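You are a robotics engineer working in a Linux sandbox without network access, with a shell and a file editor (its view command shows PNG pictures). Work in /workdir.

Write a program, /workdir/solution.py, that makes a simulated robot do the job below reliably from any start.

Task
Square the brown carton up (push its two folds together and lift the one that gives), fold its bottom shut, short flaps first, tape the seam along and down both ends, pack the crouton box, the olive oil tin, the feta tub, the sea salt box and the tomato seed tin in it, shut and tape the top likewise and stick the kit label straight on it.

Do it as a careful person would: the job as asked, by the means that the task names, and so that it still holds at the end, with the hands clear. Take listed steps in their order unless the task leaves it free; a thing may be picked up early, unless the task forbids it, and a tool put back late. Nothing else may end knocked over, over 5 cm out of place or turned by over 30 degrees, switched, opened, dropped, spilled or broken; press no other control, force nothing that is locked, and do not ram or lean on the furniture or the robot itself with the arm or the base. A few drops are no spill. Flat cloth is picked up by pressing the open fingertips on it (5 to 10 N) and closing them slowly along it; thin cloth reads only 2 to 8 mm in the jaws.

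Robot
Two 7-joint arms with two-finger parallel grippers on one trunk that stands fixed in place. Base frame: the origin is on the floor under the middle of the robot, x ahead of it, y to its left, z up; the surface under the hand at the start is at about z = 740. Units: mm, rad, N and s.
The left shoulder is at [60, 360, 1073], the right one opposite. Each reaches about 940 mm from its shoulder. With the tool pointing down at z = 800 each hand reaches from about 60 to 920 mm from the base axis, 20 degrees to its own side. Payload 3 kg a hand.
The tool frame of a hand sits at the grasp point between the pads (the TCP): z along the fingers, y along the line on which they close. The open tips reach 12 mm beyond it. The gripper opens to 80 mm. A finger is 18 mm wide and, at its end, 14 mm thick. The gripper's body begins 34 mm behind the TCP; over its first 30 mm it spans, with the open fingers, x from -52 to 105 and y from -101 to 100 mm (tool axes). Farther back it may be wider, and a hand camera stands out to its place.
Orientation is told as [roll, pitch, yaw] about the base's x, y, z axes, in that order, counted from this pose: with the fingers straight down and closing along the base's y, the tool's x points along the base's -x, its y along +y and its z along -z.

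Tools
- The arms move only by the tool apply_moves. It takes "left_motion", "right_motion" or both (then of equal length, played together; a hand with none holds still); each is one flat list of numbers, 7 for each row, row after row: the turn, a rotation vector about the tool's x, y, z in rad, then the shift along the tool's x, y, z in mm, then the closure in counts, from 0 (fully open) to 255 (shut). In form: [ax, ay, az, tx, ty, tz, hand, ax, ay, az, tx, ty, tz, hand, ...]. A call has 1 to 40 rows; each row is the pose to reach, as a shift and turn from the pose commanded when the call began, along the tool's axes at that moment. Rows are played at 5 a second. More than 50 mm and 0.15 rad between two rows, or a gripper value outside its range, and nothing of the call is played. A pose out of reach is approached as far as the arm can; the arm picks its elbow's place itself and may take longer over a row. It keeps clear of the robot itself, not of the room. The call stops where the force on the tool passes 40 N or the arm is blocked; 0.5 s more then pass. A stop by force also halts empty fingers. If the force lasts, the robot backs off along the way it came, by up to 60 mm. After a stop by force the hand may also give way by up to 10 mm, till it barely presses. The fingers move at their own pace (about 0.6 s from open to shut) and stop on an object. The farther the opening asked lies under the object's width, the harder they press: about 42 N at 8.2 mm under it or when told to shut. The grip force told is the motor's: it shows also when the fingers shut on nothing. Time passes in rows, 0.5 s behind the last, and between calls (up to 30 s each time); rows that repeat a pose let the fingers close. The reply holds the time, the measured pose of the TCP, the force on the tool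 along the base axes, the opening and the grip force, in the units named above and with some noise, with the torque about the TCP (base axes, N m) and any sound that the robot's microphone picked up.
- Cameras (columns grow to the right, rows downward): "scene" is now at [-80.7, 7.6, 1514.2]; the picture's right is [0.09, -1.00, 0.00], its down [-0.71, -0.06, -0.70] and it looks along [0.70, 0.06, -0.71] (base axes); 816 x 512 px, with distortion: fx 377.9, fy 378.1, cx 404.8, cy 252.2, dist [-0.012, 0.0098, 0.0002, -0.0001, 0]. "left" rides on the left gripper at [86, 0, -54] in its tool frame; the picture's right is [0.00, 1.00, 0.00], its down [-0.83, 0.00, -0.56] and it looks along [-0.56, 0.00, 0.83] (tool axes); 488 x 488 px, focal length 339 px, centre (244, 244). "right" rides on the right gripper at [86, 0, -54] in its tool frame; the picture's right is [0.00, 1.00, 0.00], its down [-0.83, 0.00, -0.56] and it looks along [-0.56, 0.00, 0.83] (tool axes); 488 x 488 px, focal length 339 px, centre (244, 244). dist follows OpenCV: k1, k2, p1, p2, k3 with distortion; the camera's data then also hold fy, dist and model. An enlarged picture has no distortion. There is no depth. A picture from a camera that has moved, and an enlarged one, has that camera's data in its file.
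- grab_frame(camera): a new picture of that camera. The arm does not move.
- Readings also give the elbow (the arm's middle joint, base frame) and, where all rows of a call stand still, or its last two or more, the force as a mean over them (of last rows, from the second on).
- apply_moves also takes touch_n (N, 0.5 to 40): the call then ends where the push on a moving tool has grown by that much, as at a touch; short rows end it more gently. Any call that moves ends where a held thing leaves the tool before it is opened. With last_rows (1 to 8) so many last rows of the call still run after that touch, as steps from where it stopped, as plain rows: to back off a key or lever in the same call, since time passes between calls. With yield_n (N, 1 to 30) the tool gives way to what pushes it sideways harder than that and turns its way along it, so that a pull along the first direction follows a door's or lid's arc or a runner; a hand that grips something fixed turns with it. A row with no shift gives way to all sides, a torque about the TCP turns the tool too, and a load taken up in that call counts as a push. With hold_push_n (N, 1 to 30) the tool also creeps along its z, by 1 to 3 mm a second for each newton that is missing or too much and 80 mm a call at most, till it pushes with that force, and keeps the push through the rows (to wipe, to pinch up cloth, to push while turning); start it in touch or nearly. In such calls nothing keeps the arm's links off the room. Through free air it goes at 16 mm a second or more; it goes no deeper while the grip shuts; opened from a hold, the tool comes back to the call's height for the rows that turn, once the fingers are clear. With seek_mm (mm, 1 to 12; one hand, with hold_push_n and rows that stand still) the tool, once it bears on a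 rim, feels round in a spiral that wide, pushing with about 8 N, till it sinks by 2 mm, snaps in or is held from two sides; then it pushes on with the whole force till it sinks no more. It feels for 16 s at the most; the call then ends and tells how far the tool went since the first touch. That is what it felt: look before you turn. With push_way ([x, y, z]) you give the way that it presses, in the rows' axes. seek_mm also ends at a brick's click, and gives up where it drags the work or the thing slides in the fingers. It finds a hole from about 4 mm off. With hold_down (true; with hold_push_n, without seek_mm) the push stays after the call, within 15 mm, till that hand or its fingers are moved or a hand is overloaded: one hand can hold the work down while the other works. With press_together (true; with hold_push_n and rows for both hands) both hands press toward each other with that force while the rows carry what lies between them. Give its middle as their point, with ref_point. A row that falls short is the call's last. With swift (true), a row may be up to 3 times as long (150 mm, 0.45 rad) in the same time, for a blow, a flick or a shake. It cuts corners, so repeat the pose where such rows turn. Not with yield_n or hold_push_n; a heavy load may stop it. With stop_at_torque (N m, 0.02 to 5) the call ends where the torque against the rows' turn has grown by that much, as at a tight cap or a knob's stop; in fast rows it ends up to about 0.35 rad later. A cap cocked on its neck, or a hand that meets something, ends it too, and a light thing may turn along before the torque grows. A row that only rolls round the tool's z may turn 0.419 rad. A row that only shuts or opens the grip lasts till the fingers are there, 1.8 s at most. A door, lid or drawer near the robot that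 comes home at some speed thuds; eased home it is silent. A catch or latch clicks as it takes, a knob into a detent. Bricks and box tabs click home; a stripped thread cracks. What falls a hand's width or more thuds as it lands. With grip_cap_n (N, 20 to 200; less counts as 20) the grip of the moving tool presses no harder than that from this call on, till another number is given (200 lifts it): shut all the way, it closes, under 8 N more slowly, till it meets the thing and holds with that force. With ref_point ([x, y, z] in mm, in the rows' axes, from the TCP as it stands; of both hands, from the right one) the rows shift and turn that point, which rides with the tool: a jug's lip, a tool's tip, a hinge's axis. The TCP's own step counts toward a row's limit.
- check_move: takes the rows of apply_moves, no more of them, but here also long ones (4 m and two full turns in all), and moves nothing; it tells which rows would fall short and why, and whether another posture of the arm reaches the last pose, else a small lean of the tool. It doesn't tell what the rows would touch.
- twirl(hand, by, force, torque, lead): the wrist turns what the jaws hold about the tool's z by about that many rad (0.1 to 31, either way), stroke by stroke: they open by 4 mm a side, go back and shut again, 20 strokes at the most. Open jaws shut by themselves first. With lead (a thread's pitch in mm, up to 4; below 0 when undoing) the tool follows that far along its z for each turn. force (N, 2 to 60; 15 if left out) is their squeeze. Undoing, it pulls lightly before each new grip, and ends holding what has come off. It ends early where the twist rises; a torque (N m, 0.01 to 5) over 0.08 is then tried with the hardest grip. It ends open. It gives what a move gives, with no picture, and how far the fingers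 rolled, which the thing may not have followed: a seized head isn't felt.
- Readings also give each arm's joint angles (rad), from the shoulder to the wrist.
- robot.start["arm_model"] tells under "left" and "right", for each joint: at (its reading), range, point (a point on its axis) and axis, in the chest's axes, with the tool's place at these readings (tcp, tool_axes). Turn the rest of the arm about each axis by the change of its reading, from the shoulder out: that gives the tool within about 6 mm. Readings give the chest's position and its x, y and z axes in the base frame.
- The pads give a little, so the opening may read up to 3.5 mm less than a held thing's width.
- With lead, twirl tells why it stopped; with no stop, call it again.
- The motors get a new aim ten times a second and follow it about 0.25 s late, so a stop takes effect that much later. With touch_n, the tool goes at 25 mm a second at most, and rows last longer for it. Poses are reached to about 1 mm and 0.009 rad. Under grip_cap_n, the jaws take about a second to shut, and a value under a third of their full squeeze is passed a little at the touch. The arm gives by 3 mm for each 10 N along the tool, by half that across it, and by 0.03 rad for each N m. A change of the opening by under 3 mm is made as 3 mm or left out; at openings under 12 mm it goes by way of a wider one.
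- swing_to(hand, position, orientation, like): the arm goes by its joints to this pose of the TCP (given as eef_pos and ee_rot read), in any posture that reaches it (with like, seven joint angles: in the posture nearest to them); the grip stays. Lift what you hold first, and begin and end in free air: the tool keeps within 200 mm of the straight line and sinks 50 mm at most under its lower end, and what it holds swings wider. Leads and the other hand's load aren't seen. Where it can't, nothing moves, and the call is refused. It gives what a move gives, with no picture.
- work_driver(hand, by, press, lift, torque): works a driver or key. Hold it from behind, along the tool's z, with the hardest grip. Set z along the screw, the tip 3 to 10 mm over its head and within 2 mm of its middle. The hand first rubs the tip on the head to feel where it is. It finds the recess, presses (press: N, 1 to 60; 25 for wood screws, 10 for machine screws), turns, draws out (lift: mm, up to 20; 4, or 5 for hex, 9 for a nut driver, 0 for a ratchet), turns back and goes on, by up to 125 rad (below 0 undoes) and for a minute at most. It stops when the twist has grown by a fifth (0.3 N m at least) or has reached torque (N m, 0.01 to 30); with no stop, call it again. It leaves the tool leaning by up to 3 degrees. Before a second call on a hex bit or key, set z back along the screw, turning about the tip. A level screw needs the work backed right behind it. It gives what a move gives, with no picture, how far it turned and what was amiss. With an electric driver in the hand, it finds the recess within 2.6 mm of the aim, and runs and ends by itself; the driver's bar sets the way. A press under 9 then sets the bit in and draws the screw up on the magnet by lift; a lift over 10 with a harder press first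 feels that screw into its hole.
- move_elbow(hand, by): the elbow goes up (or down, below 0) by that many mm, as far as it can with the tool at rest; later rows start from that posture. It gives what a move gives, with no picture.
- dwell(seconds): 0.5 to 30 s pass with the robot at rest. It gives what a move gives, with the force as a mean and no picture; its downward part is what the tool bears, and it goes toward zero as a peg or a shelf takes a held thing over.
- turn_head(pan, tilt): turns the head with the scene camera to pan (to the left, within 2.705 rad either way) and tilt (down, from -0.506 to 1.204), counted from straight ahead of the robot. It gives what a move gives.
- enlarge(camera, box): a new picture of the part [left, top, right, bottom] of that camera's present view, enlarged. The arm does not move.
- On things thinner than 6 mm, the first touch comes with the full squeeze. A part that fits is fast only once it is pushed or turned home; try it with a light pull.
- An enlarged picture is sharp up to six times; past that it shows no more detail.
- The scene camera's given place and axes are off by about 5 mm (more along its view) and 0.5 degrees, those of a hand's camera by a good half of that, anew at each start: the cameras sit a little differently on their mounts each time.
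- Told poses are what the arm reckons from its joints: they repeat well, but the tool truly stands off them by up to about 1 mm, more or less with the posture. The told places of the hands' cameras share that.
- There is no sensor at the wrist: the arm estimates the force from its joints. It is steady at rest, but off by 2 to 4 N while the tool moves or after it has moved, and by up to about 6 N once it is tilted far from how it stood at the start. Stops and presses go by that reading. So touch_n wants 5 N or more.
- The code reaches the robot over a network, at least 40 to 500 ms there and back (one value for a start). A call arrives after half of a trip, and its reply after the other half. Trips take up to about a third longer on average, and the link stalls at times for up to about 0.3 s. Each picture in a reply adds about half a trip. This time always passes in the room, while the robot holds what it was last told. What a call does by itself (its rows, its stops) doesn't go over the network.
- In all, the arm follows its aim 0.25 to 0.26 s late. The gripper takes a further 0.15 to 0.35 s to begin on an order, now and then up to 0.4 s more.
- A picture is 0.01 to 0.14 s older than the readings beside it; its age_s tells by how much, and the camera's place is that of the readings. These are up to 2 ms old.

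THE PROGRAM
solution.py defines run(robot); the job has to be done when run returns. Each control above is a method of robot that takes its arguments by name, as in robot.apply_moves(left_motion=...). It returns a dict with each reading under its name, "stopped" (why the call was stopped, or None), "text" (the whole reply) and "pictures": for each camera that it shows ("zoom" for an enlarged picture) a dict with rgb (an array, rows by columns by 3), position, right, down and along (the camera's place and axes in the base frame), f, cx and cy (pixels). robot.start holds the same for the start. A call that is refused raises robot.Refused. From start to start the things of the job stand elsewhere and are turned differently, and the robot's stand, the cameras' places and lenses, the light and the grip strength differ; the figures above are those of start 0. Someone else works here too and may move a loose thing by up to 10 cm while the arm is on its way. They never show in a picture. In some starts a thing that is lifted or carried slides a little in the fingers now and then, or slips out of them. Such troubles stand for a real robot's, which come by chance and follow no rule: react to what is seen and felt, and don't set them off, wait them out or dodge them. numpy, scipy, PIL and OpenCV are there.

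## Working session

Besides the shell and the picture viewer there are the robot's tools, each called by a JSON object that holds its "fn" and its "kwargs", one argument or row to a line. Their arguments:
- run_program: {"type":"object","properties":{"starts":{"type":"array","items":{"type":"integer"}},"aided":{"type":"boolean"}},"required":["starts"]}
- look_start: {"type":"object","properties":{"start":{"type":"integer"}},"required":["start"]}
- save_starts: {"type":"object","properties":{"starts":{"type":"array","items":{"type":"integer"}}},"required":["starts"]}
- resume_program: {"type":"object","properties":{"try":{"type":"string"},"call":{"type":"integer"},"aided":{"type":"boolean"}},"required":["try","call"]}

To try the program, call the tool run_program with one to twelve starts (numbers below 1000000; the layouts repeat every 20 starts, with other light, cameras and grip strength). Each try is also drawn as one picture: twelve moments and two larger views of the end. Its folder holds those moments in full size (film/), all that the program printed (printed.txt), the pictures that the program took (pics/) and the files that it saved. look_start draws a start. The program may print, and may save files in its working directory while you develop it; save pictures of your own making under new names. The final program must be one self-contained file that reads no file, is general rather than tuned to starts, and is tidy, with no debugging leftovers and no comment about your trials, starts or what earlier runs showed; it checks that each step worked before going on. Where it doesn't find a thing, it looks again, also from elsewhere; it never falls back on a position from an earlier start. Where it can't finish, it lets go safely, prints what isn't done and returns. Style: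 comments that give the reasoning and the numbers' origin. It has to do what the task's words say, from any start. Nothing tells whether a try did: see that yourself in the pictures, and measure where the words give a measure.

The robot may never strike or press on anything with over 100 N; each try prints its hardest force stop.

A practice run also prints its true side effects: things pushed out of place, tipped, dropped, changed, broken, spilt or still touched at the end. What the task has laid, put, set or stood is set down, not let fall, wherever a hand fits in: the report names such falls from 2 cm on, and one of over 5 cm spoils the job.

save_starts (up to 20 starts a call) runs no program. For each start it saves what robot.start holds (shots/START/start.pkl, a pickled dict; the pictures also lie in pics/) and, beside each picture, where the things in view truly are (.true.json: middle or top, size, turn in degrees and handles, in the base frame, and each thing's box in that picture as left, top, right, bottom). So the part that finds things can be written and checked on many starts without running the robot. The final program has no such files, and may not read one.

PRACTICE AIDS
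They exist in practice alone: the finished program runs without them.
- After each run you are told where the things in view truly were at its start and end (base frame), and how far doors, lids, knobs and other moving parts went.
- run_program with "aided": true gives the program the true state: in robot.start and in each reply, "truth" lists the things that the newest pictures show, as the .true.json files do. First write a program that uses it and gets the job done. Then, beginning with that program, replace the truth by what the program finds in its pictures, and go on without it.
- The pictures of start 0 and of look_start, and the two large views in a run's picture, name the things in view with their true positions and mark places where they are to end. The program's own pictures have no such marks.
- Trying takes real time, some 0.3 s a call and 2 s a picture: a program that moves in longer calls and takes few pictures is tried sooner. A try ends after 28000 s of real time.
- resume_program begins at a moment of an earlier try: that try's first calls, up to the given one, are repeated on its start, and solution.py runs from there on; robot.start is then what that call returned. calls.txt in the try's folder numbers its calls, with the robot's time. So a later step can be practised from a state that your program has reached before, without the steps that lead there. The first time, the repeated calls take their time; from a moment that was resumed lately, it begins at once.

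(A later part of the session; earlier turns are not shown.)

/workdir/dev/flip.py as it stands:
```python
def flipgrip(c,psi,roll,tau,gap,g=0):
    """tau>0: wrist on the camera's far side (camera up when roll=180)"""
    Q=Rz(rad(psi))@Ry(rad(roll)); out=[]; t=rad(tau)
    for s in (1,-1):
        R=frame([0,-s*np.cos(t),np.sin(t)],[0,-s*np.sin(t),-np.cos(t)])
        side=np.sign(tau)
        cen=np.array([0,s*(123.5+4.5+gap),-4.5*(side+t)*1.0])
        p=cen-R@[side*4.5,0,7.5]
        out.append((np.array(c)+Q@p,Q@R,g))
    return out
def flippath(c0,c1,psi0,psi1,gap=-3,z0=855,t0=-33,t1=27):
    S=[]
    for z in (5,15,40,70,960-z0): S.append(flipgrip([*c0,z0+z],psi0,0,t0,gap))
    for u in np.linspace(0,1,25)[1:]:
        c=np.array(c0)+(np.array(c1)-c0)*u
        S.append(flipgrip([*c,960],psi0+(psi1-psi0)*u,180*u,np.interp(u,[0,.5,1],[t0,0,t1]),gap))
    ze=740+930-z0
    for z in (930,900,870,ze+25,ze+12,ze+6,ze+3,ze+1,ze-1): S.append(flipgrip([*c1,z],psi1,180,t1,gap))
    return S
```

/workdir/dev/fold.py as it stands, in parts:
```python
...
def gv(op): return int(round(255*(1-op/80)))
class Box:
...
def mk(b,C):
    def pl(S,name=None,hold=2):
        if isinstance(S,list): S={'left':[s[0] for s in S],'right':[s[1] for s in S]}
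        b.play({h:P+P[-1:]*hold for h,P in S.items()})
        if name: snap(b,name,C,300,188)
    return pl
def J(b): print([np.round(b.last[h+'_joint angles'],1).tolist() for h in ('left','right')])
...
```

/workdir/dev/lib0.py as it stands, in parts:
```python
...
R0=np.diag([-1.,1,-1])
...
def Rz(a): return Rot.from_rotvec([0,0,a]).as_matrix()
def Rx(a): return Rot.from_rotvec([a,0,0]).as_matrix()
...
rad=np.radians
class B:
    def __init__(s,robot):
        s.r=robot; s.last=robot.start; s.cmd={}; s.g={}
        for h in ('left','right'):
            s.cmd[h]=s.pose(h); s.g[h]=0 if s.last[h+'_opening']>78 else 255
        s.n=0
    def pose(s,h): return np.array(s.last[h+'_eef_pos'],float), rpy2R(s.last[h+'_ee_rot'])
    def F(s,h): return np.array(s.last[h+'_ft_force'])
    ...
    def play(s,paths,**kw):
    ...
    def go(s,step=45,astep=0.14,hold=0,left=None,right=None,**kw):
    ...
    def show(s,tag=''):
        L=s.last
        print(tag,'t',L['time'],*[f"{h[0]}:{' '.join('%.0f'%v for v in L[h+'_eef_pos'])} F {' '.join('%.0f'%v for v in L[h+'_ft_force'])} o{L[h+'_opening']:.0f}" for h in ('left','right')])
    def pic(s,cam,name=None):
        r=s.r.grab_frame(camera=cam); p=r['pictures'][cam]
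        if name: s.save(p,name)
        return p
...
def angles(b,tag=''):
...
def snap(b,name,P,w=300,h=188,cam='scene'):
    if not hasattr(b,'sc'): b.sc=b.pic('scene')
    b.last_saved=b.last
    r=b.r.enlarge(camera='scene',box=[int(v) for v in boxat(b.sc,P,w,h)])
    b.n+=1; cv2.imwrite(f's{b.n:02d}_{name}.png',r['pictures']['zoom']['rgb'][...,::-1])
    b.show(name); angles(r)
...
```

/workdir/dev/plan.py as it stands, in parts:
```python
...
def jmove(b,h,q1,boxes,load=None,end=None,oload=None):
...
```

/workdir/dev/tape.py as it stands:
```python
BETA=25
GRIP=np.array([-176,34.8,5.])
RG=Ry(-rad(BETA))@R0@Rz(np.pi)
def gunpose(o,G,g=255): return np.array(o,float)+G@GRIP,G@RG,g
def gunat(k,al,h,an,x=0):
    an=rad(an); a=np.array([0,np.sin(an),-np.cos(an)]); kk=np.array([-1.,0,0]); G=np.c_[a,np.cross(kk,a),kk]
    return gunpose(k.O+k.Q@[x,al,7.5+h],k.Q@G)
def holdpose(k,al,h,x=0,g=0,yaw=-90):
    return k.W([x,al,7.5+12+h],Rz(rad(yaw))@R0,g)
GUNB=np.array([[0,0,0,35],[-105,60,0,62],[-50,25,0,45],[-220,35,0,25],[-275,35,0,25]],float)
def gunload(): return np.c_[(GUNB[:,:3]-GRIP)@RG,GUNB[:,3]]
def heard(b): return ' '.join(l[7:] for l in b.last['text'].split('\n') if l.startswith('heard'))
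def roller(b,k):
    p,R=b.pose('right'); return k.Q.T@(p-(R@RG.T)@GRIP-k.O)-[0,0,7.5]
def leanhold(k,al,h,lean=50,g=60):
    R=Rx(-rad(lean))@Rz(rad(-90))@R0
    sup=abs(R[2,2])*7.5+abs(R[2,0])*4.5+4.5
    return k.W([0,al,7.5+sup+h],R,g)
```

{"fn": "resume_program", "kwargs": {
  "try": "runs/050_start4",
  "call": 167,
  "aided": true
}}

```text
start 4: the program ran to its end; ended at 318 s after 31 calls; force stops 0; side effects: none; picture: runs/052_start4/film.png
truly, at the start (base frame, mm): crouton box middle [308.0, 208.0, 760.0], turned 171.0 degrees; brown carton inside top [374.0, 5.0, 828.0], turned -90.0 degrees; olive oil tin middle [323.0, 390.0, 756.0], turned 52.0 degrees; feta tub middle [449.0, 220.0, 758.0], turned -157.0 degrees; sea salt box middle [461.0, 337.0, 756.0], turned -136.0 degrees; tomato seed tin middle [303.0, -574.0, 751.0], turned -4.0 degrees; kit label middle [554.0, 250.0, 815.0], turned -90.0 degrees; leaflet middle [793.0, -110.0, 873.0], turned -90.0 degrees; brown carton back top flap middle [513.0, -165.0, 752.0], turned to 0.0 degrees (shut 90.0, open 0.0); label feeder middle [580.0, 250.0, 777.0], turned -90.0 degrees; brown carton back wall middle [419.0, -165.0, 752.0], turned to 178.0 degrees (shut 90.0, open 0.0); brown carton front top flap middle [513.0, 5.0, 742.0], turned to 0.0 degrees (shut 90.0, open 0.0); brown carton left top flap middle [509.0, 40.0, 749.0], turned to 0.0 degrees (shut 90.0, open 0.0); brown carton left wall middle [419.0, 40.0, 749.0], turned to 2.0 degrees (shut 90.0, open 0.0); green tape gun middle [448.0, -406.0, 769.0], turned 2.0 degrees; brown carton back bottom flap middle [325.0, -165.0, 752.0], turned to 0.0 degrees (shut 90.0, open 0.0)
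truly, at the end (base frame, mm): brown carton middle [394.0, -95.0, 876.0], turned -61.0 degrees; crouton box middle [307.0, 209.0, 760.0], turned 171.0 degrees; brown carton inside top [470.0, -53.0, 921.0], turned -61.0 degrees; olive oil tin middle [323.0, 390.0, 756.0], turned 52.0 degrees; tomato seed tin middle [303.0, -574.0, 751.0], turned -4.0 degrees; kit label middle [554.0, 250.0, 815.0], turned -90.0 degrees; brown carton left wall middle [411.0, 54.0, 876.0], turned to 89.9 degrees (shut 90.0, open 0.0); brown carton right wall middle [530.0, -159.0, 876.0], turned to 89.9 degrees (shut 90.0, open 0.0); brown carton right bottom flap middle [508.0, -122.0, 923.0], turned to 89.9 degrees (shut 90.0, open 0.0); brown carton left bottom flap middle [432.0, 16.0, 923.0], turned to 89.9 degrees (shut 90.0, open 0.0); brown carton left top flap middle [411.0, 54.0, 787.0], turned to 0.0 degrees (shut 90.0, open 0.0); brown carton right top flap middle [529.0, -159.0, 787.0], turned to -0.0 degrees (shut 90.0, open 0.0); brown carton back bottom flap middle [508.0, -32.0, 927.0], turned to 90.2 degrees (shut 90.0, open 0.0); brown carton front bottom flap middle [432.0, -74.0, 927.0], turned to 90.2 degrees (shut 90.0, open 0.0); brown carton back wall middle [546.0, -11.0, 876.0], turned to 90.1 degrees (shut 90.0, open 0.0); brown carton back top flap middle [545.0, -11.0, 783.0], turned to 1.4 degrees (shut 90.0, open 0.0)
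truly, parts that move: brown carton back top flap turns from 90 (shut) to 0 (open) degrees: 0 at the start, 0 to 1.4 on the way, 1.4 at the end; brown carton back wall turns from 90 (shut) to 0 (open) degrees: 178 at the start, 90.1 to 178 on the way, 90.1 at the end; brown carton front top flap turns from 90 (shut) to 0 (open) degrees: 0 at the start, 0 to 0 on the way, 0 at the end; brown carton left top flap turns from 90 (shut) to 0 (open) degrees: 0 at the start, 0 to 0 on the way, 0 at the end; brown carton left wall turns from 90 (shut) to 0 (open) degrees: 2 at the start, 2 to 89.9 on the way, 89.9 at the end; brown carton back bottom flap turns from 90 (shut) to 0 (open) degrees: 0 at the start, 0 to 90.3 on the way, 90.2 at the end; brown carton right wall turns from 90 (shut) to 0 (open) degrees: 89.9 at the start, 89.9 to 89.9 on the way, 89.9 at the end; brown carton right top flap turns from 90 (shut) to 0 (open) degrees: -0 at the start, -0 to -0 on the way, -0 at the end
g0 t 277.2 l:404 68 862 F -8 5 2 o80 r:538 -175 863 F 4 -13 -2 o80
l15 t 279.0 l:403 68 877 F -9 7 2 o80 r:539 -175 878 F 6 -11 -2 o80
     C 394 -96 876 y-61 t90; bbf=90; bw=90; fbf=90; lbf=90; lw=90; rbf=90; rw=90
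g60 t 286.2 l:403 68 862 F -8 7 1 o61 r:538 -175 863 F 4 -11 -2 o61
l15 t 288.0 l:404 68 877 F -8 5 1 o61 r:538 -175 878 F 5 -12 -2 o61
     C 394 -96 876 y-61 t90; bbf=90; bw=90; fbf=90; lbf=90; lw=90; rbf=90; rw=90
g255 t 295.5 l:403 68 862 F -8 5 1 o0 r:538 -175 863 F 4 -10 -0 o0
l15 t 297.3 l:404 68 876 F -7 7 3 o0 r:538 -175 878 F 7 -13 -3 o0
     C 394 -96 876 y-61 t90; bbf=90; bw=90; fbf=90; lbf=90; lw=90; rbf=90; rw=90
g60 t 303.9 l:403 68 886 F -6 6 2 o61 r:538 -175 888 F 5 -12 -1 o62
l15 t 305.7 l:403 68 902 F -6 6 0 o61 r:537 -175 903 F 7 -11 -1 o62
     C 394 -95 876 y-61 t90; bbf=90; bw=90; fbf=90; lbf=90; lw=90; rbf=90; rw=90
g60 t 312.7 l:404 66 882 F -7 5 5 o61 r:537 -174 882 F 6 -8 -1 o62
l15 t 314.5 l:404 67 896 F -7 4 1 o61 r:537 -173 897 F 5 -10 -1 o62
     C 394 -95 891 y-61 t90; bbf=90; fbf=90; lbf=90; lw=90; rbf=90; rw=90
```

```bash
cd /workdir; cat > dev/e30.py <<'E'
def run(robot):
    b=B(robot); b.g={'left':0,'right':0}
    C=[470,-53,900]
    pl=mk(b,C)
    for g,z,t in ((0,880,-45),(0,880,-30),(0,880,-27),(0,880,-24),(0,880,-20),(0,880,-15),(0,880,-5)):
        G=lambda dz,gap:flipgrip([470,-53,z+dz],29,0,t,gap,g)
        pl([G(0,15)],hold=1); pl([G(0,x) for x in (5,2,0,-2,-3)]); print(t,'half %.1f'%(np.linalg.norm(b.pose('left')[0]-b.pose('right')[0])/2),b.last['left_torque'],b.last['right_torque'])
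        pl([G(d,-3) for d in (3,6,10,15)],'l15')
        pl([G(d,-3) for d in (10,6,3,0)]+[G(0,5),G(0,15)])
E
cat dev/lib0.py dev/aik_lib.py dev/plan.py dev/fold.py dev/tape.py dev/flip.py dev/e30.py > solution.py
```

```text
(no output)
```

{"fn": "resume_program", "kwargs": {
  "try": "runs/050_start4",
  "call": 167,
  "aided": true
}}

```text
start 4: the program ran to its end; ended at 324 s after 36 calls; force stops 0; side effects: none; picture: runs/053_start4/film.png
truly, at the start (base frame, mm): crouton box middle [308.0, 208.0, 760.0], turned 171.0 degrees; brown carton inside top [374.0, 5.0, 828.0], turned -90.0 degrees; olive oil tin middle [323.0, 390.0, 756.0], turned 52.0 degrees; feta tub middle [449.0, 220.0, 758.0], turned -157.0 degrees; sea salt box middle [461.0, 337.0, 756.0], turned -136.0 degrees; tomato seed tin middle [303.0, -574.0, 751.0], turned -4.0 degrees; kit label middle [554.0, 250.0, 815.0], turned -90.0 degrees; leaflet middle [793.0, -110.0, 873.0], turned -90.0 degrees; brown carton back top flap middle [513.0, -165.0, 752.0], turned to 0.0 degrees (shut 90.0, open 0.0); label feeder middle [580.0, 250.0, 777.0], turned -90.0 degrees; brown carton back wall middle [419.0, -165.0, 752.0], turned to 178.0 degrees (shut 90.0, open 0.0); brown carton front top flap middle [513.0, 5.0, 742.0], turned to 0.0 degrees (shut 90.0, open 0.0); brown carton left top flap middle [509.0, 40.0, 749.0], turned to 0.0 degrees (shut 90.0, open 0.0); brown carton left wall middle [419.0, 40.0, 749.0], turned to 2.0 degrees (shut 90.0, open 0.0); green tape gun middle [448.0, -406.0, 769.0], turned 2.0 degrees; brown carton back bottom flap middle [325.0, -165.0, 752.0], turned to 0.0 degrees (shut 90.0, open 0.0)
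truly, at the end (base frame, mm): brown carton middle [395.0, -95.0, 876.0], turned -61.0 degrees; crouton box middle [307.0, 209.0, 760.0], turned 171.0 degrees; brown carton inside top [471.0, -52.0, 921.0], turned -61.0 degrees; olive oil tin middle [323.0, 390.0, 756.0], turned 52.0 degrees; tomato seed tin middle [303.0, -574.0, 751.0], turned -4.0 degrees; kit label middle [554.0, 250.0, 815.0], turned -90.0 degrees; brown carton left wall middle [411.0, 54.0, 876.0], turned to 89.9 degrees (shut 90.0, open 0.0); brown carton right wall middle [530.0, -158.0, 876.0], turned to 89.9 degrees (shut 90.0, open 0.0); brown carton left bottom flap middle [432.0, 16.0, 923.0], turned to 89.9 degrees (shut 90.0, open 0.0); brown carton right bottom flap middle [509.0, -121.0, 923.0], turned to 89.9 degrees (shut 90.0, open 0.0); brown carton left top flap middle [411.0, 54.0, 787.0], turned to 0.0 degrees (shut 90.0, open 0.0); brown carton right top flap middle [530.0, -159.0, 787.0], turned to -0.0 degrees (shut 90.0, open 0.0); brown carton front bottom flap middle [433.0, -74.0, 927.0], turned to 90.1 degrees (shut 90.0, open 0.0); brown carton back bottom flap middle [509.0, -31.0, 927.0], turned to 90.1 degrees (shut 90.0, open 0.0); brown carton back wall middle [546.0, -10.0, 876.0], turned to 90.1 degrees (shut 90.0, open 0.0); brown carton front top flap middle [395.0, -95.0, 783.0], turned to 0.3 degrees (shut 90.0, open 0.0)
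truly, parts that move: brown carton back top flap turns from 90 (shut) to 0 (open) degrees: 0 at the start, 0 to 0 on the way, 0 at the end; brown carton back wall turns from 90 (shut) to 0 (open) degrees: 178 at the start, 90.1 to 178 on the way, 90.1 at the end; brown carton front top flap turns from 90 (shut) to 0 (open) degrees: 0 at the start, 0 to 0.3 on the way, 0.3 at the end; brown carton left top flap turns from 90 (shut) to 0 (open) degrees: 0 at the start, 0 to 0 on the way, 0 at the end; brown carton left wall turns from 90 (shut) to 0 (open) degrees: 2 at the start, 2 to 89.9 on the way, 89.9 at the end; brown carton back bottom flap turns from 90 (shut) to 0 (open) degrees: 0 at the start, 0 to 90.3 on the way, 90.1 at the end; brown carton right wall turns from 90 (shut) to 0 (open) degrees: 89.9 at the start, 89.9 to 89.9 on the way, 89.9 at the end; brown carton right top flap turns from 90 (shut) to 0 (open) degrees: -0 at the start, -0 to -0 on the way, -0 at the end
-45 half 138.6 [0.38, 0.08, 0.16] [0.14, -0.09, 0.11]
l15 t 278.4 l:403 67 904 F -8 9 0 o80 r:538 -175 906 F 6 -12 -2 o80
     C 395 -96 876 y-61 t90; bbf=90; bw=90; fbf=90; lbf=90; lw=90; rbf=90; rw=90
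-30 half 138.7 [0.49, 0.12, 0.26] [0.15, 0.07, 0.33]
l15 t 285.8 l:404 68 900 F -8 8 1 o80 r:538 -175 902 F 5 -12 -2 o80
     C 395 -95 876 y-61 t90; bbf=90; fbf=90; lbf=90; lw=90; rbf=90; rw=90
-27 half 138.5 [0.51, 0.11, 0.25] [0.31, 0.08, 0.22]
l15 t 292.8 l:403 68 900 F -7 5 1 o80 r:537 -175 901 F 4 -11 -1 o80
     C 395 -95 876 y-61 t90; bbf=90; fbf=90; lbf=90; lw=90; rbf=90; rw=90
-24 half 138.5 [0.38, 0.08, 0.34] [0.34, 0.06, 0.34]
l15 t 300.6 l:403 67 899 F -8 5 1 o80 r:538 -175 901 F 6 -10 -2 o80
     C 395 -95 876 y-61 t90; bbf=90; fbf=90; lbf=90; lw=90; rbf=90; rw=90
-20 half 138.1 [0.39, 0.19, 0.23] [0.21, 0.04, 0.37]
l15 t 307.7 l:403 67 898 F -8 6 1 o80 r:538 -174 900 F 5 -12 -3 o80
     C 395 -95 876 y-61 t90; bbf=90; fbf=90; lbf=90; lw=90; rbf=90; rw=90
-15 half 137.8 [0.25, 0.3, 0.41] [0.03, 0.03, 0.55]
l15 t 314.8 l:403 67 897 F -8 5 1 o80 r:537 -174 898 F 6 -12 -2 o80
     C 395 -95 891 y-61 t90; bbf=90; fbf=90; lbf=90; lw=90; rbf=90; rw=90
-5 half 136.8 [0.48, 0.27, 0.4] [0.3, 0.12, 0.1]
l15 t 322.0 l:404 66 895 F -8 4 1 o80 r:537 -173 896 F 5 -11 -3 o80
     C 395 -96 891 y-61 t90; bbf=90; fbf=90; lbf=90; lw=90; rbf=90; rw=90
```

```bash
cd /workdir; cat > dev/e30.py <<'E'
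def run(robot):
    b=B(robot); b.g={'left':0,'right':0}
    C=[470,-53,900]; Q=Rz(rad(29))
    pl=mk(b,C)
    G=lambda dz,gap,t,dx=0:flipgrip(np.array([470,-53,880+dz])+Q@[dx,0,0],29,0,t,gap,0)
    pl([G(0,15,-30)],hold=1); pl([G(0,x,-30) for x in (5,2,0,-2,-3)])
    pl([G(0,-3,-30,d) for d in (3,6,10)],'side')
    pl([G(0,-3,-30,d) for d in (6,3,0)],'back')
    pl([G(-d,-3,-30) for d in (2,4,6)],'down')
    pl([G(0,-3,-30),G(0,5,-30),G(0,5,-10),G(0,0,-10),G(0,-3,-10)])
    pl([G(d,-3,-10) for d in (3,6,10)],'l10')
    pl([G(10,-3,t) for t in (-15,-20,-25,-30)],'t30')
    pl([G(d,-3,-30) for d in (13,16)],'l16')
    pl([G(d,-3,-30) for d in (10,6,3,0)]+[G(0,5,-30),G(0,15,-30)])
E
cat dev/lib0.py dev/aik_lib.py dev/plan.py dev/fold.py dev/tape.py dev/flip.py dev/e30.py > solution.py
```

```text
(no output)
```

{"fn": "resume_program", "kwargs": {
  "try": "runs/050_start4",
  "call": 167,
  "aided": true
}}

```text
start 4: the program ran to its end; ended at 292 s after 17 calls; force stops 0; side effects: none; picture: runs/054_start4/film.png
truly, at the start (base frame, mm): crouton box middle [308.0, 208.0, 760.0], turned 171.0 degrees; brown carton inside top [374.0, 5.0, 828.0], turned -90.0 degrees; olive oil tin middle [323.0, 390.0, 756.0], turned 52.0 degrees; feta tub middle [449.0, 220.0, 758.0], turned -157.0 degrees; sea salt box middle [461.0, 337.0, 756.0], turned -136.0 degrees; tomato seed tin middle [303.0, -574.0, 751.0], turned -4.0 degrees; kit label middle [554.0, 250.0, 815.0], turned -90.0 degrees; leaflet middle [793.0, -110.0, 873.0], turned -90.0 degrees; brown carton back top flap middle [513.0, -165.0, 752.0], turned to 0.0 degrees (shut 90.0, open 0.0); label feeder middle [580.0, 250.0, 777.0], turned -90.0 degrees; brown carton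 back wall middle [419.0, -165.0, 752.0], turned to 178.0 degrees (shut 90.0, open 0.0); brown carton front top flap middle [513.0, 5.0, 742.0], turned to 0.0 degrees (shut 90.0, open 0.0); brown carton left top flap middle [509.0, 40.0, 749.0], turned to 0.0 degrees (shut 90.0, open 0.0); brown carton left wall middle [419.0, 40.0, 749.0], turned to 2.0 degrees (shut 90.0, open 0.0); green tape gun middle [448.0, -406.0, 769.0], turned 2.0 degrees; brown carton back bottom flap middle [325.0, -165.0, 752.0], turned to 0.0 degrees (shut 90.0, open 0.0)
truly, at the end (base frame, mm): brown carton middle [397.0, -94.0, 876.0], turned -61.0 degrees; crouton box middle [307.0, 209.0, 760.0], turned 171.0 degrees; brown carton inside top [473.0, -52.0, 921.0], turned -61.0 degrees; olive oil tin middle [323.0, 390.0, 756.0], turned 52.0 degrees; feta tub middle [449.0, 220.0, 758.0], turned -157.0 degrees; sea salt box middle [461.0, 337.0, 756.0], turned -136.0 degrees; tomato seed tin middle [303.0, -574.0, 751.0], turned -4.0 degrees; kit label middle [554.0, 250.0, 815.0], turned -90.0 degrees; brown carton right wall middle [532.0, -158.0, 876.0], turned to 89.9 degrees (shut 90.0, open 0.0); brown carton left wall middle [414.0, 55.0, 876.0], turned to 89.9 degrees (shut 90.0, open 0.0); brown carton right bottom flap middle [511.0, -121.0, 923.0], turned to 89.9 degrees (shut 90.0, open 0.0); brown carton left bottom flap middle [435.0, 17.0, 923.0], turned to 89.9 degrees (shut 90.0, open 0.0); brown carton left top flap middle [414.0, 55.0, 787.0], turned to -0.0 degrees (shut 90.0, open 0.0); brown carton right top flap middle [532.0, -159.0, 787.0], turned to 0.0 degrees (shut 90.0, open 0.0); brown carton front bottom flap middle [434.0, -73.0, 927.0], turned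 to 90.2 degrees (shut 90.0, open 0.0); brown carton back bottom flap middle [511.0, -31.0, 927.0], turned to 90.2 degrees (shut 90.0, open 0.0)
truly, parts that move: brown carton back top flap turns from 90 (shut) to 0 (open) degrees: 0 at the start, 0 to 0 on the way, 0 at the end; brown carton back wall turns from 90 (shut) to 0 (open) degrees: 178 at the start, 90.1 to 178 on the way, 90.1 at the end; brown carton front top flap turns from 90 (shut) to 0 (open) degrees: 0 at the start, 0 to 0 on the way, 0 at the end; brown carton left top flap turns from 90 (shut) to 0 (open) degrees: 0 at the start, 0 to 0 on the way, -0 at the end; brown carton left wall turns from 90 (shut) to 0 (open) degrees: 2 at the start, 2 to 89.9 on the way, 89.9 at the end; brown carton back bottom flap turns from 90 (shut) to 0 (open) degrees: 0 at the start, 0 to 90.3 on the way, 90.2 at the end; brown carton right wall turns from 90 (shut) to 0 (open) degrees: 89.9 at the start, 89.9 to 89.9 on the way, 89.9 at the end; brown carton right top flap turns from 90 (shut) to 0 (open) degrees: -0 at the start, -0 to -0 on the way, 0 at the end
side t 279.0 l:411 72 885 F -8 5 1 o80 r:547 -170 887 F 6 -10 -1 o80
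     C 394 -96 876 y-61 t90; bbf=90; fbf=90; lbf=90; lw=90; rbf=90; rw=90
back t 280.8 l:403 67 886 F -7 8 1 o80 r:538 -175 887 F 7 -9 -1 o80
     C 394 -96 876 y-61 t90; bbf=90; fbf=90; lbf=90; lw=90; rbf=90; rw=90
down t 282.6 l:403 67 880 F -6 7 2 o80 r:538 -175 882 F 5 -11 -1 o80
     C 395 -96 876 y-61 t90; bbf=90; fbf=90; lbf=90; lw=90; rbf=90; rw=90
l10 t 286.7 l:404 66 891 F -7 4 1 o80 r:538 -173 892 F 5 -12 -1 o80
     C 395 -95 886 y-61 t90; bbf=90; fbf=90; lbf=90; lw=90; rbf=90; rw=90
t30 t 288.6 l:403 68 895 F -8 6 2 o80 r:538 -175 897 F 4 -11 -2 o80
     C 397 -94 876 y-61 t90; bbf=90; fbf=90; lbf=90; lw=90; rbf=90; rw=90
l16 t 290.1 l:403 68 901 F -8 6 1 o80 r:538 -174 904 F 3 -11 -2 o80
     C 397 -94 876 y-61 t90; bbf=90; fbf=90; lbf=90; lw=90; rbf=90; rw=90
```

```bash
cd /workdir; cat > dev/e30.py <<'E'
def run(robot):
    b=B(robot); b.g={'left':0,'right':0}
    C=[470,-53,900]; Q=Rz(rad(29))
    b.go(left=(b.cmd['left'][0]+[-30,60,150],),right=(b.cmd['right'][0]+[0,0,150],None,255))
    Rv=Q@Rz(rad(90))@R0
    cor=np.array([[x,y,12] for x in (-9,9) for y in (-14,14)],float)
    def P(R,h,d):
        c=cor@R.T; low=c[c[:,2]<c[:,2].min()+0.1].mean(0)
        return np.array([470,-53,930+h])+Q@[-45+d,-40,0]-low,R,255
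    b.go(right=P(Rv,80,0))
    for ax,t in (('y',0),('y',25),('y',-25),('y',45),('x',10),('x',25),('x',45)):
        R=Rv@(Ry if ax=='y' else Rx)(rad(t))
        b.go(right=P(R,25,0)); b.play({'right':[P(R,h,0) for h in (12,6,3,1,-1,-3,-4,-4,-4)]}); F=b.F('right')
        b.play({'right':[P(R,-4,d) for d in (2,4,6,8,8,8)]}); F2=b.F('right')
        print(ax,t,'low edge x %.0f'%(R[2,0]*-9),np.round(Q.T@F),np.round(Q.T@F2),end=''); angles(robot.enlarge(camera='scene',box=[380,250,460,300]))
        b.play({'right':[P(R,-4,d) for d in (6,4,2,0)]+[P(R,25,0)]})
E
cat dev/lib0.py dev/aik_lib.py dev/plan.py dev/fold.py dev/tape.py dev/flip.py dev/e30.py > solution.py
```

```text
(no output)
```

{"fn": "resume_program", "kwargs": {
  "try": "runs/050_start4",
  "call": 167,
  "aided": true
}}

```text
start 4: the program ran to its end; ended at 331 s after 37 calls; force stops 0; side effects: none; picture: runs/055_start4/film.png
truly, at the start (base frame, mm): crouton box middle [308.0, 208.0, 760.0], turned 171.0 degrees; brown carton inside top [374.0, 5.0, 828.0], turned -90.0 degrees; olive oil tin middle [323.0, 390.0, 756.0], turned 52.0 degrees; feta tub middle [449.0, 220.0, 758.0], turned -157.0 degrees; sea salt box middle [461.0, 337.0, 756.0], turned -136.0 degrees; tomato seed tin middle [303.0, -574.0, 751.0], turned -4.0 degrees; kit label middle [554.0, 250.0, 815.0], turned -90.0 degrees; leaflet middle [793.0, -110.0, 873.0], turned -90.0 degrees; brown carton back top flap middle [513.0, -165.0, 752.0], turned to 0.0 degrees (shut 90.0, open 0.0); label feeder middle [580.0, 250.0, 777.0], turned -90.0 degrees; brown carton back wall middle [419.0, -165.0, 752.0], turned to 178.0 degrees (shut 90.0, open 0.0); brown carton front top flap middle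 [513.0, 5.0, 742.0], turned to 0.0 degrees (shut 90.0, open 0.0); brown carton left top flap middle [509.0, 40.0, 749.0], turned to 0.0 degrees (shut 90.0, open 0.0); brown carton left wall middle [419.0, 40.0, 749.0], turned to 2.0 degrees (shut 90.0, open 0.0); green tape gun middle [448.0, -406.0, 769.0], turned 2.0 degrees; brown carton back bottom flap middle [325.0, -165.0, 752.0], turned to 0.0 degrees (shut 90.0, open 0.0)
truly, at the end (base frame, mm): brown carton middle [397.0, -92.0, 876.0], turned -62.0 degrees; crouton box middle [307.0, 209.0, 760.0], turned 171.0 degrees; brown carton inside top [474.0, -51.0, 921.0], turned -62.0 degrees; olive oil tin middle [323.0, 390.0, 756.0], turned 52.0 degrees; feta tub middle [449.0, 220.0, 758.0], turned -157.0 degrees; sea salt box middle [461.0, 337.0, 756.0], turned -136.0 degrees; tomato seed tin middle [303.0, -574.0, 751.0], turned -4.0 degrees; kit label middle [554.0, 250.0, 815.0], turned -90.0 degrees; brown carton front bottom flap middle [435.0, -72.0, 927.0], turned to 90.2 degrees (shut 90.0, open 0.0); brown carton right bottom flap middle [511.0, -120.0, 923.0], turned to 89.9 degrees (shut 90.0, open 0.0); brown carton back bottom flap middle [512.0, -30.0, 927.0], turned to 90.2 degrees (shut 90.0, open 0.0); brown carton right wall middle [532.0, -158.0, 876.0], turned to 89.9 degrees (shut 90.0, open 0.0); brown carton left bottom flap middle [437.0, 18.0, 923.0], turned to 89.9 degrees (shut 90.0, open 0.0); brown carton back wall middle [550.0, -10.0, 876.0], turned to 90.1 degrees (shut 90.0, open 0.0); brown carton left wall middle [416.0, 56.0, 876.0], turned to 89.9 degrees (shut 90.0, open 0.0); brown carton front top flap middle [398.0, -92.0, 783.0], turned to 1.1 degrees (shut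 90.0, open 0.0)
truly, parts that move: brown carton back top flap turns from 90 (shut) to 0 (open) degrees: 0 at the start, 0 to 0 on the way, 0 at the end; brown carton back wall turns from 90 (shut) to 0 (open) degrees: 178 at the start, 90.1 to 178 on the way, 90.1 at the end; brown carton front top flap turns from 90 (shut) to 0 (open) degrees: 0 at the start, -3.4 to 2 on the way, 1.1 at the end; brown carton left top flap turns from 90 (shut) to 0 (open) degrees: 0 at the start, 0 to 0 on the way, 0 at the end; brown carton left wall turns from 90 (shut) to 0 (open) degrees: 2 at the start, 2 to 89.9 on the way, 89.9 at the end; brown carton back bottom flap turns from 90 (shut) to 0 (open) degrees: 0 at the start, 0 to 90.3 on the way, 90.2 at the end; brown carton right wall turns from 90 (shut) to 0 (open) degrees: 89.9 at the start, 89.9 to 89.9 on the way, 89.9 at the end; brown carton right top flap turns from 90 (shut) to 0 (open) degrees: -0 at the start, -0 to -0 on the way, -0 at the end
y 0 low edge x -0 [ 1. -2.  8.] [-1.  1.  8.]     C 400 -91 876 y-61 t90; bbf=90; bw=90; fbf=90; ftf=-3; lbf=90; lw=90; rbf=90; rw=90
y 25 low edge x -4 [-0. -2.  8.] [-0. -1.  7.]     C 401 -90 876 y-61 t90; bbf=90; bw=90; fbf=90; ftf=-3; lbf=90; lw=90; rbf=90; rw=90
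y -25 low edge x 4 [-2.  1.  7.] [-2.  2.  7.]     C 402 -90 876 y-61 t90; bbf=90; bw=90; fbf=90; ftf=-3; lbf=90; lw=90; rbf=90; rw=90
y 45 low edge x -6 [ 2. -2.  7.] [-0. -0.  7.]     C 402 -90 876 y-61 t90; bbf=90; bw=90; fbf=90; ftf=-3; lbf=90; lw=90; rbf=90; rw=90
x 10 low edge x -0 [2. 2. 5.] [-1. -1.  4.]     C 402 -89 876 y-61 t90; bbf=90; bw=90; fbf=90; ftf=-2; lbf=90; lw=90; rbf=90; rw=90
x 25 low edge x -0 [2. 2. 5.] [-1.  1.  5.]     C 403 -89 876 y-61 t90; bbf=90; bw=90; fbf=90; ftf=-2; lbf=90; lw=90; rbf=90; rw=90
x 45 low edge x -0 [ 1. -1.  9.] [-3.  1. 11.]     C 404 -89 876 y-62 t90; bbf=90; bw=90; fbf=90; ftf=-3; lbf=90; lw=90; rbf=90; rw=90
```

```bash
cd /workdir
cat > dev/e30.py <<'E'
def run(robot):
    b=B(robot); b.g={'left':0,'right':0}
    C=[470,-53,900]
    S=flippath([470,-53],[490,-50],29,10,-2.5,z0=865,t0=-12,t1=12)
    pl=mk(b,C)
    pl([flipgrip([470,-53,865],29,0,-12,g) for g in (30,10,5,2,0,-2.5)],'grip')
    pl(S[:5],'lift'); pl(S[5:17],'half'); J(b); pl(S[17:29],'over'); J(b); pl(S[29:-4],'down')
    for t in (16,20,24,27): pl([flipgrip([490,-50,817],10,180,t,-2.5)],'t%d'%t)
    pl([flipgrip([490,-50,z],10,180,27,-2.5) for z in (812,809,807,805)],'set')
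    pl([flipgrip([490,-50,805],10,180,27,g) for g in (0,5,20,40)]+[flipgrip([490,-50,900],10,180,27,60)],'rel')
E
cat dev/lib0.py dev/aik_lib.py dev/plan.py dev/fold.py dev/tape.py dev/flip.py dev/e30.py > solution.py
```

```text
(no output)
```

{"fn": "resume_program", "kwargs": {
  "try": "runs/050_start4",
  "call": 167,
  "aided": true
}}

```text
start 4: the program ran to its end; ended at 296 s after 23 calls; force stops 1, the hardest at 104 N; side effects: none; picture: runs/056_start4/film.png
truly, at the start (base frame, mm): crouton box middle [308.0, 208.0, 760.0], turned 171.0 degrees; brown carton inside top [374.0, 5.0, 828.0], turned -90.0 degrees; olive oil tin middle [323.0, 390.0, 756.0], turned 52.0 degrees; feta tub middle [449.0, 220.0, 758.0], turned -157.0 degrees; sea salt box middle [461.0, 337.0, 756.0], turned -136.0 degrees; tomato seed tin middle [303.0, -574.0, 751.0], turned -4.0 degrees; kit label middle [554.0, 250.0, 815.0], turned -90.0 degrees; leaflet middle [793.0, -110.0, 873.0], turned -90.0 degrees; brown carton back top flap middle [513.0, -165.0, 752.0], turned to 0.0 degrees (shut 90.0, open 0.0); label feeder middle [580.0, 250.0, 777.0], turned -90.0 degrees; brown carton back wall middle [419.0, -165.0, 752.0], turned to 178.0 degrees (shut 90.0, open 0.0); brown carton front top flap middle [513.0, 5.0, 742.0], turned to 0.0 degrees (shut 90.0, open 0.0); brown carton left top flap middle [509.0, 40.0, 749.0], turned to 0.0 degrees (shut 90.0, open 0.0); brown carton left wall middle [419.0, 40.0, 749.0], turned to 2.0 degrees (shut 90.0, open 0.0); green tape gun middle [448.0, -406.0, 769.0], turned 2.0 degrees; brown carton back bottom flap middle [325.0, -165.0, 752.0], turned to 0.0 degrees (shut 90.0, open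 0.0)
truly, at the end (base frame, mm): brown carton middle [575.0, -35.0, 792.0], turned -80.0 degrees; crouton box middle [306.0, 213.0, 760.0], turned 175.0 degrees; olive oil tin middle [323.0, 390.0, 756.0], turned 52.0 degrees; feta tub middle [449.0, 220.0, 758.0], turned -157.0 degrees; sea salt box middle [461.0, 337.0, 756.0], turned -136.0 degrees; tomato seed tin middle [303.0, -574.0, 751.0], turned -4.0 degrees; brown carton right top flap middle [511.0, -170.0, 882.0], turned to 0.0 degrees (shut 90.0, open 0.0); brown carton left top flap middle [468.0, 70.0, 882.0], turned to -0.0 degrees (shut 90.0, open 0.0); brown carton left wall middle [468.0, 70.0, 792.0], turned to 90.1 degrees (shut 90.0, open 0.0); brown carton right wall middle [511.0, -170.0, 792.0], turned to 90.1 degrees (shut 90.0, open 0.0); brown carton left bottom flap middle [476.0, 27.0, 746.0], turned to 89.9 degrees (shut 90.0, open 0.0); brown carton right bottom flap middle [503.0, -127.0, 746.0], turned to 89.9 degrees (shut 90.0, open 0.0); label feeder middle [580.0, 250.0, 777.0], turned -90.0 degrees; green tape gun middle [448.0, -403.0, 769.0], turned 2.0 degrees; brown carton back top flap middle [405.0, -65.0, 886.0], turned to 1.0 degrees (shut 90.0, open 0.0); brown carton front top flap middle [575.0, -35.0, 886.0], turned to 0.2 degrees (shut 90.0, open 0.0)
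truly, parts that move: brown carton back top flap turns from 90 (shut) to 0 (open) degrees: 0 at the start, 0 to 1.2 on the way, 1 at the end; brown carton back wall turns from 90 (shut) to 0 (open) degrees: 178 at the start, 89.9 to 178 on the way, 89.9 at the end; brown carton front top flap turns from 90 (shut) to 0 (open) degrees: 0 at the start, 0 to 0.3 on the way, 0.2 at the end; brown carton left top flap turns from 90 (shut) to 0 (open) degrees: 0 at the start, 0 to 0 on the way, -0 at the end; brown carton left wall turns from 90 (shut) to 0 (open) degrees: 2 at the start, 2 to 90.1 on the way, 90.1 at the end; brown carton back bottom flap turns from 90 (shut) to 0 (open) degrees: 0 at the start, 0 to 90.3 on the way, 90.2 at the end; brown carton right wall turns from 90 (shut) to 0 (open) degrees: 89.9 at the start, 89.9 to 90.1 on the way, 90.1 at the end; brown carton right top flap turns from 90 (shut) to 0 (open) degrees: -0 at the start, -0 to -0 on the way, 0 at the end
STOP stopped in row 6 (left hand): the force on the tool passed its limit at 104 N (the reading
grip t 275.1 l:391 92 868 F -3 -4 2 o80 r:552 -198 867 F 0 -2 -1 o80
     C 394 -94 876 y-61 t90; bbf=90; btf=1; bw=90; fbf=90; lbf=90; lw=90; rbf=90; rw=90
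lift t 277.3 l:402 67 962 F -8 4 2 o80 r:536 -173 964 F 4 -11 -3 o80
     C 393 -95 967 y-61 t90; bbf=90; fbf=90; lbf=90; lw=90; rbf=90; rw=90
half t 280.8 l:434 76 960 F -6 5 2 o80 r:526 -180 960 F 5 -10 -1 o80
     C 486 -49 1047 y-71 t179; bbf=90; fbf=90; lbf=90; lw=90; rbf=90; rw=90
[[-0.3, 0.1, 0.6, 2.8, 2.2, 1.3, -1.3], [0.3, 0.5, -0.4, 2.1, 1.3, 1.9, -1.1]]
over t 284.4 l:466 85 963 F -5 6 0 o80 r:514 -186 963 F 2 -10 -2 o80
     C 575 -35 953 y-80 t90; bbf=90; fbf=90; lbf=90; lw=90; rbf=90; rw=90
[[-0.3, 0.1, 0.6, 2.6, 1.9, 1.1, 0.5], [0.4, 0.3, -0.5, 2.3, 1.4, 1.6, 0.5]]
down t 286.5 l:467 85 819 F -4 6 1 o80 r:514 -186 820 F 3 -12 -0 o80
     C 576 -35 810 y-80 t90; bbf=90; bw=90; fbf=90; lbf=90; lw=90; rbf=90; rw=90
t16 t 287.8 l:466 85 820 F -5 6 0 o80 r:514 -187 820 F 2 -11 -3 o80
     C 576 -35 810 y-80 t90; bbf=90; bw=90; fbf=90; lbf=90; lw=90; rbf=90; rw=90
t20 t 289.1 l:466 86 821 F -5 7 2 o80 r:514 -186 822 F 3 -12 -1 o80
     C 575 -35 792 y-80 t90; bbf=90; bw=90; fbf=90; lbf=90; lw=90; rbf=90; rw=90
t24 t 290.4 l:466 86 822 F -5 8 1 o80 r:514 -187 823 F 2 -12 -2 o80
     C 575 -35 792 y-80 t90; bbf=90; bw=90; fbf=90; lbf=90; lw=90; rbf=90; rw=90
t27 t 291.8 l:466 86 824 F -6 6 0 o80 r:514 -187 824 F 3 -11 -1 o80
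     C 575 -36 792 y-80 t90; bbf=90; bw=90; fbf=90; lbf=90; lw=90; rbf=90; rw=90
set t 293.7 l:466 86 811 F -4 7 1 o80 r:514 -187 812 F -0 -12 -1 o80
     C 575 -35 792 y-80 t90; bbf=90; bw=90; fbf=90; lbf=90; lw=90; rbf=90; rw=90
rel t 296.0 l:454 144 906 F -3 -3 0 o80 r:523 -244 906 F 0 -2 -1 o80
     C 575 -35 792 y-80 t90; btf=1; lbf=90; lw=90; rbf=90; rw=90
```

```bash
cd /workdir
tail -1 runs/056_start4/calls.txt
cat > dev/pack.py <<'E'
QL=np.array([-0.218,-0.354,0.016,2.436,0.009,1.061,-0.204])
def inbox(k,al,z,g,lean=0,x=26):
    return k.O*[1,1,0]+k.Q@[x,al,z],k.Q@Rx(rad(lean))@R0,g
def pick(b,h,c,yaw,w,top):
    R=Rz(rad((yaw+90)%180-90))@R0; p=np.array([*c,top-9.])
    b.go(**{h:([*b.cmd[h][0][:2],1010],None)}); b.go(**{h:([*c,1010],R,gv(min(80,w+24)))}); b.go(**{h:(p+[0,0,40],)}); b.go(**{h:(p,)},step=12,hold=1)
    b.go(**{h:(None,None,255)},hold=6,grip_cap_n=20); b.go(**{h:(p+[0,0,20],)},step=10); b.go(**{h:([*c,1010],)}); b.show('picked')
def put(b,h,k,w,hgt,s,base=743.5):
    def st(tag,P,**kw):
        b.play({h:P+P[-1:]},**kw); print(tag,*np.round(k.Q.T@(b.pose(h)[0]-k.O*[1,1,0])),'F',*np.round(k.Q.T@b.F(h)),'o',b.last[h+'_opening'],heard(b))
    b.go(**{h:inbox(k,0,1010,255)}); b.go(**{h:inbox(k,0,910,255)})
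    z=max(base+hgt-9+1.5+(5 if s else 0),779)
    st('in',[inbox(k,0,v,255) for v in list(np.arange(905,870,-5))+list(np.arange(860,z+14,-15))+[z+14]])
    st('dn',[inbox(k,s*18,z+d,255,s*6) for d in (14,9,5,2,0)])
    st('op',[inbox(k,s*18,z,gv(w+14),s*6)]*3)
    top=base+hgt+3.5
    if s:
        st('up',[inbox(k,s*18,top+18,gv(w+14),s*6)]+[inbox(k,-s*26,top+22,255,-s*15)]*4)
        st('beh',[inbox(k,-s*26,v,255,-s*15) for v in np.linspace(top+15,783,5)])
        e=min(15,118-w-54)
        st('psh',[inbox(k,np.interp(u,[0,1],[-s*26,0]),783-3*u,255,-s*15*(1-u)) for u in np.linspace(0,1,5)]+[inbox(k,s*e*u,780,int(255*(1-u))) for u in np.linspace(0,1,9)]+[inbox(k,s*e,780,0)]*2)
    st('out',[inbox(k,0,top+25,gv(w+14))]+[inbox(k,0,v,gv(w+14)) for v in (850,880,910,950,1010)])
E
cat > dev/e31.py <<'E'
def run(robot):
    b=B(robot); b.g={'left':0,'right':0}
    k=Box((490,-50),10,835); C=[490,-50,850]
    boxes=[(np.array([490,-50,835.]),k.Q,np.array([90,125,95])),(np.array([790,-110,870.]),np.eye(3),np.array([100,215,140]))]
    b.go(left=(b.cmd['left'][0]+[0,30,100],),right=(b.cmd['right'][0]+[0,-30,100],))
    jmove(b,'right',QL,boxes); jmove(b,'left',QL,boxes)
    pick(b,'left',(306,213),175,54,780); put(b,'left',k,54,40,1); J(b); b.pic('left','s01')
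    pick(b,'left',(449,220),-157,52,776); put(b,'left',k,52,36,-1); b.pic('left','s02')
    pick(b,'left',(323,390),52,50,772); put(b,'left',k,50,32,0)
    pick(b,'left',(461,337),-136,46,772); put(b,'left',k,46,32,0,775.5)
    b.go(left=([480,400,1050],))
    pick(b,'right',(303,-574),-4,42,762); put(b,'right',k,42,22,0,807.5); b.pic('right','s03')
    b.go(right=([480,-400,1050],)); b.n=3; snap(b,'end',C,200,125)
E
cat dev/lib0.py dev/aik_lib.py dev/plan.py dev/fold.py dev/tape.py dev/pack.py dev/e31.py > solution.py
```

```text
190 296.1 s enlarge
```

{"fn": "resume_program", "kwargs": {
  "try": "runs/056_start4",
  "call": 190,
  "aided": true
}}

```text
start 4: the program ran to its end; ended at 447 s after 83 calls; force stops 15, the hardest at 104 N; side effects: olive oil tin was let fall 4 cm into its place; picture: runs/057_start4/film.png
truly, at the start (base frame, mm): crouton box middle [308.0, 208.0, 760.0], turned 171.0 degrees; brown carton inside top [374.0, 5.0, 828.0], turned -90.0 degrees; olive oil tin middle [323.0, 390.0, 756.0], turned 52.0 degrees; feta tub middle [449.0, 220.0, 758.0], turned -157.0 degrees; sea salt box middle [461.0, 337.0, 756.0], turned -136.0 degrees; tomato seed tin middle [303.0, -574.0, 751.0], turned -4.0 degrees; kit label middle [554.0, 250.0, 815.0], turned -90.0 degrees; leaflet middle [793.0, -110.0, 873.0], turned -90.0 degrees; brown carton back top flap middle [513.0, -165.0, 752.0], turned to 0.0 degrees (shut 90.0, open 0.0); label feeder middle [580.0, 250.0, 777.0], turned -90.0 degrees; brown carton back wall middle [419.0, -165.0, 752.0], turned to 178.0 degrees (shut 90.0, open 0.0); brown carton front top flap middle [513.0, 5.0, 742.0], turned to 0.0 degrees (shut 90.0, open 0.0); brown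 carton left top flap middle [509.0, 40.0, 749.0], turned to 0.0 degrees (shut 90.0, open 0.0); brown carton left wall middle [419.0, 40.0, 749.0], turned to 2.0 degrees (shut 90.0, open 0.0); green tape gun middle [448.0, -406.0, 769.0], turned 2.0 degrees; brown carton back bottom flap middle [325.0, -165.0, 752.0], turned to 0.0 degrees (shut 90.0, open 0.0)
truly, at the end (base frame, mm): brown carton middle [572.0, -23.0, 792.0], turned -80.0 degrees; crouton box middle [503.0, 32.0, 767.0], turned -170.0 degrees; brown carton inside top [487.0, -39.0, 748.0], turned -80.0 degrees; feta tub middle [505.0, -17.0, 769.0], turned -169.0 degrees; sea salt box middle [519.0, -45.0, 812.0], turned -170.0 degrees; tomato seed tin middle [518.0, -41.0, 839.0], turned 10.0 degrees; green tape gun middle [448.0, -403.0, 769.0], turned 2.0 degrees; brown carton right top flap middle [508.0, -160.0, 882.0], turned to -1.5 degrees (shut 90.0, open 0.0); label feeder middle [580.0, 250.0, 777.0], turned -90.0 degrees; brown carton right wall middle [508.0, -158.0, 792.0], turned to 90.1 degrees (shut 90.0, open 0.0); brown carton left top flap middle [465.0, 82.0, 882.0], turned to -0.0 degrees (shut 90.0, open 0.0); brown carton back top flap middle [401.0, -53.0, 886.0], turned to 0.3 degrees (shut 90.0, open 0.0); chive seedling middle [544.0, -708.0, 794.0], turned -90.0 degrees; brown carton left wall middle [465.0, 81.0, 792.0], turned to 90.1 degrees (shut 90.0, open 0.0); planter pot middle [419.0, -695.0, 769.0], turned -90.0 degrees; brown carton right bottom flap middle [501.0, -116.0, 745.0], turned to 89.7 degrees (shut 90.0, open 0.0)
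truly, parts that move: brown carton back top flap turns from 90 (shut) to 0 (open) degrees: 0 at the start, 0 to 1.9 on the way, 0.3 at the end; brown carton back wall turns from 90 (shut) to 0 (open) degrees: 178 at the start, 89.9 to 178 on the way, 89.9 at the end; brown carton front top flap turns from 90 (shut) to 0 (open) degrees: 0 at the start, -0.2 to 0.2 on the way, -0.2 at the end; brown carton left top flap turns from 90 (shut) to 0 (open) degrees: 0 at the start, 0 to 0 on the way, -0 at the end; brown carton left wall turns from 90 (shut) to 0 (open) degrees: 2 at the start, 2 to 90.1 on the way, 90.1 at the end; brown carton back bottom flap turns from 90 (shut) to 0 (open) degrees: 0 at the start, 0 to 90.3 on the way, 90 at the end; brown carton right wall turns from 90 (shut) to 0 (open) degrees: 89.9 at the start, 89.9 to 90.1 on the way, 90.1 at the end; brown carton right top flap turns from 90 (shut) to 0 (open) degrees: -0 at the start, -2.3 to -0 on the way, -1.5 at the end
out 26.0 1.0 1008.0 F 1.0 0.0 -0.0 o 67.9 
[[-1.3, -0.8, 1.8, 1.9, 0.8, 1.2, 0.4], [-0.2, -0.4, 0.0, 2.4, 0.0, 1.1, -0.2]]
picked t 350.3 l:449 221 1008 F 1 -1 -1 o52 r:483 -446 1075 F 0 -0 -2 o80
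in 27.0 -1.0 804.0 F -4.0 3.0 28.0 o 53.1 
STOP stopped in row 4 (left hand): the force on the tool passed its limit at 47 N (the readings
dn 31.0 -16.0 801.0 F -1.0 0.0 7.0 o 55.2 
STOP stopped in row 2 (left hand): the force on the tool passed its limit at 49 N (the readings
op 32.0 -18.0 802.0 F -1.0 -1.0 7.0 o 65.9 
up 27.0 26.0 804.0 F 1.0 -2.0 0.0 o 34.0 
STOP stopped in row 6 (left hand): the force on the tool passed its limit at 48 N (the readings
beh 27.0 22.0 803.0 F 2.0 -2.0 0.0 o 35.8 
STOP stopped in row 3 (left hand): the force on the tool passed its limit at 55 N (the readings
psh 28.0 21.0 804.0 F 0.0 -2.0 4.0 o 27.7 
out 26.0 3.0 1009.0 F 0.0 -1.0 2.0 o 65.8 
picked t 380.2 l:323 393 1006 F 2 0 -1 o50 r:483 -446 1075 F 1 2 -1 o80
STOP stopped in row 14 (left hand): the force on the tool passed its limit at 40 N (the reading
in 28.0 -0.0 808.0 F 1.0 -0.0 4.0 o 50.0 
STOP stopped in row 3 (left hand): the force on the tool passed its limit at 50 N (the readings
dn 28.0 -0.0 807.0 F 0.0 -1.0 4.0 o 50.0 
STOP stopped in row 2 (left hand): the force on the tool passed its limit at 50 N (the readings
op 29.0 -0.0 807.0 F -0.0 -1.0 3.0 o 64.0 
out 25.0 1.0 1010.0 F 0.0 1.0 -0.0 o 63.7 
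STOP stopped in row 5 (left hand): the force on the tool passed its limit at 46 N (the readings
picked t 404.4 l:464 334 1010 F 0 -0 -1 o45 r:482 -446 1075 F -2 0 0 o80
in 29.0 -2.0 822.0 F 0.0 -1.0 27.0 o 45.5 
STOP stopped in row 4 (left hand): the force on the tool passed its limit at 49 N (the readings
dn 31.0 -3.0 822.0 F -0.0 -0.0 3.0 o 45.5 
STOP stopped in row 3 (left hand): the force on the tool passed its limit at 49 N (the readings
op 31.0 -2.0 820.0 F 1.0 -1.0 1.0 o 55.9 
out 26.0 -1.0 1011.0 F 1.0 -1.0 -0.0 o 59.8 
picked t 431.1 l:481 398 1051 F 1 1 1 o60 r:304 -574 1010 F -0 2 -2 o42
in 27.0 -0.0 840.0 F -2.0 -1.0 11.0 o 42.0 
STOP stopped in row 6 (right hand): the force on the tool passed its limit at 42 N (the reading
dn 29.0 0.0 840.0 F 0.0 1.0 6.0 o 42.0 
STOP stopped in row 3 (right hand): the force on the tool passed its limit at 44 N (the reading
op 30.0 1.0 836.0 F -1.0 2.0 -0.0 o 54.7 
out 26.0 -1.0 1012.0 F 1.0 2.0 -0.0 o 56.0 
end t 446.3 l:480 398 1051 F 1 -0 2 o60 r:481 -401 1049 F -0 1 -1 o56
     C 572 -23 792 y-80 t90; lw=90; rtf=-2; rw=90
```

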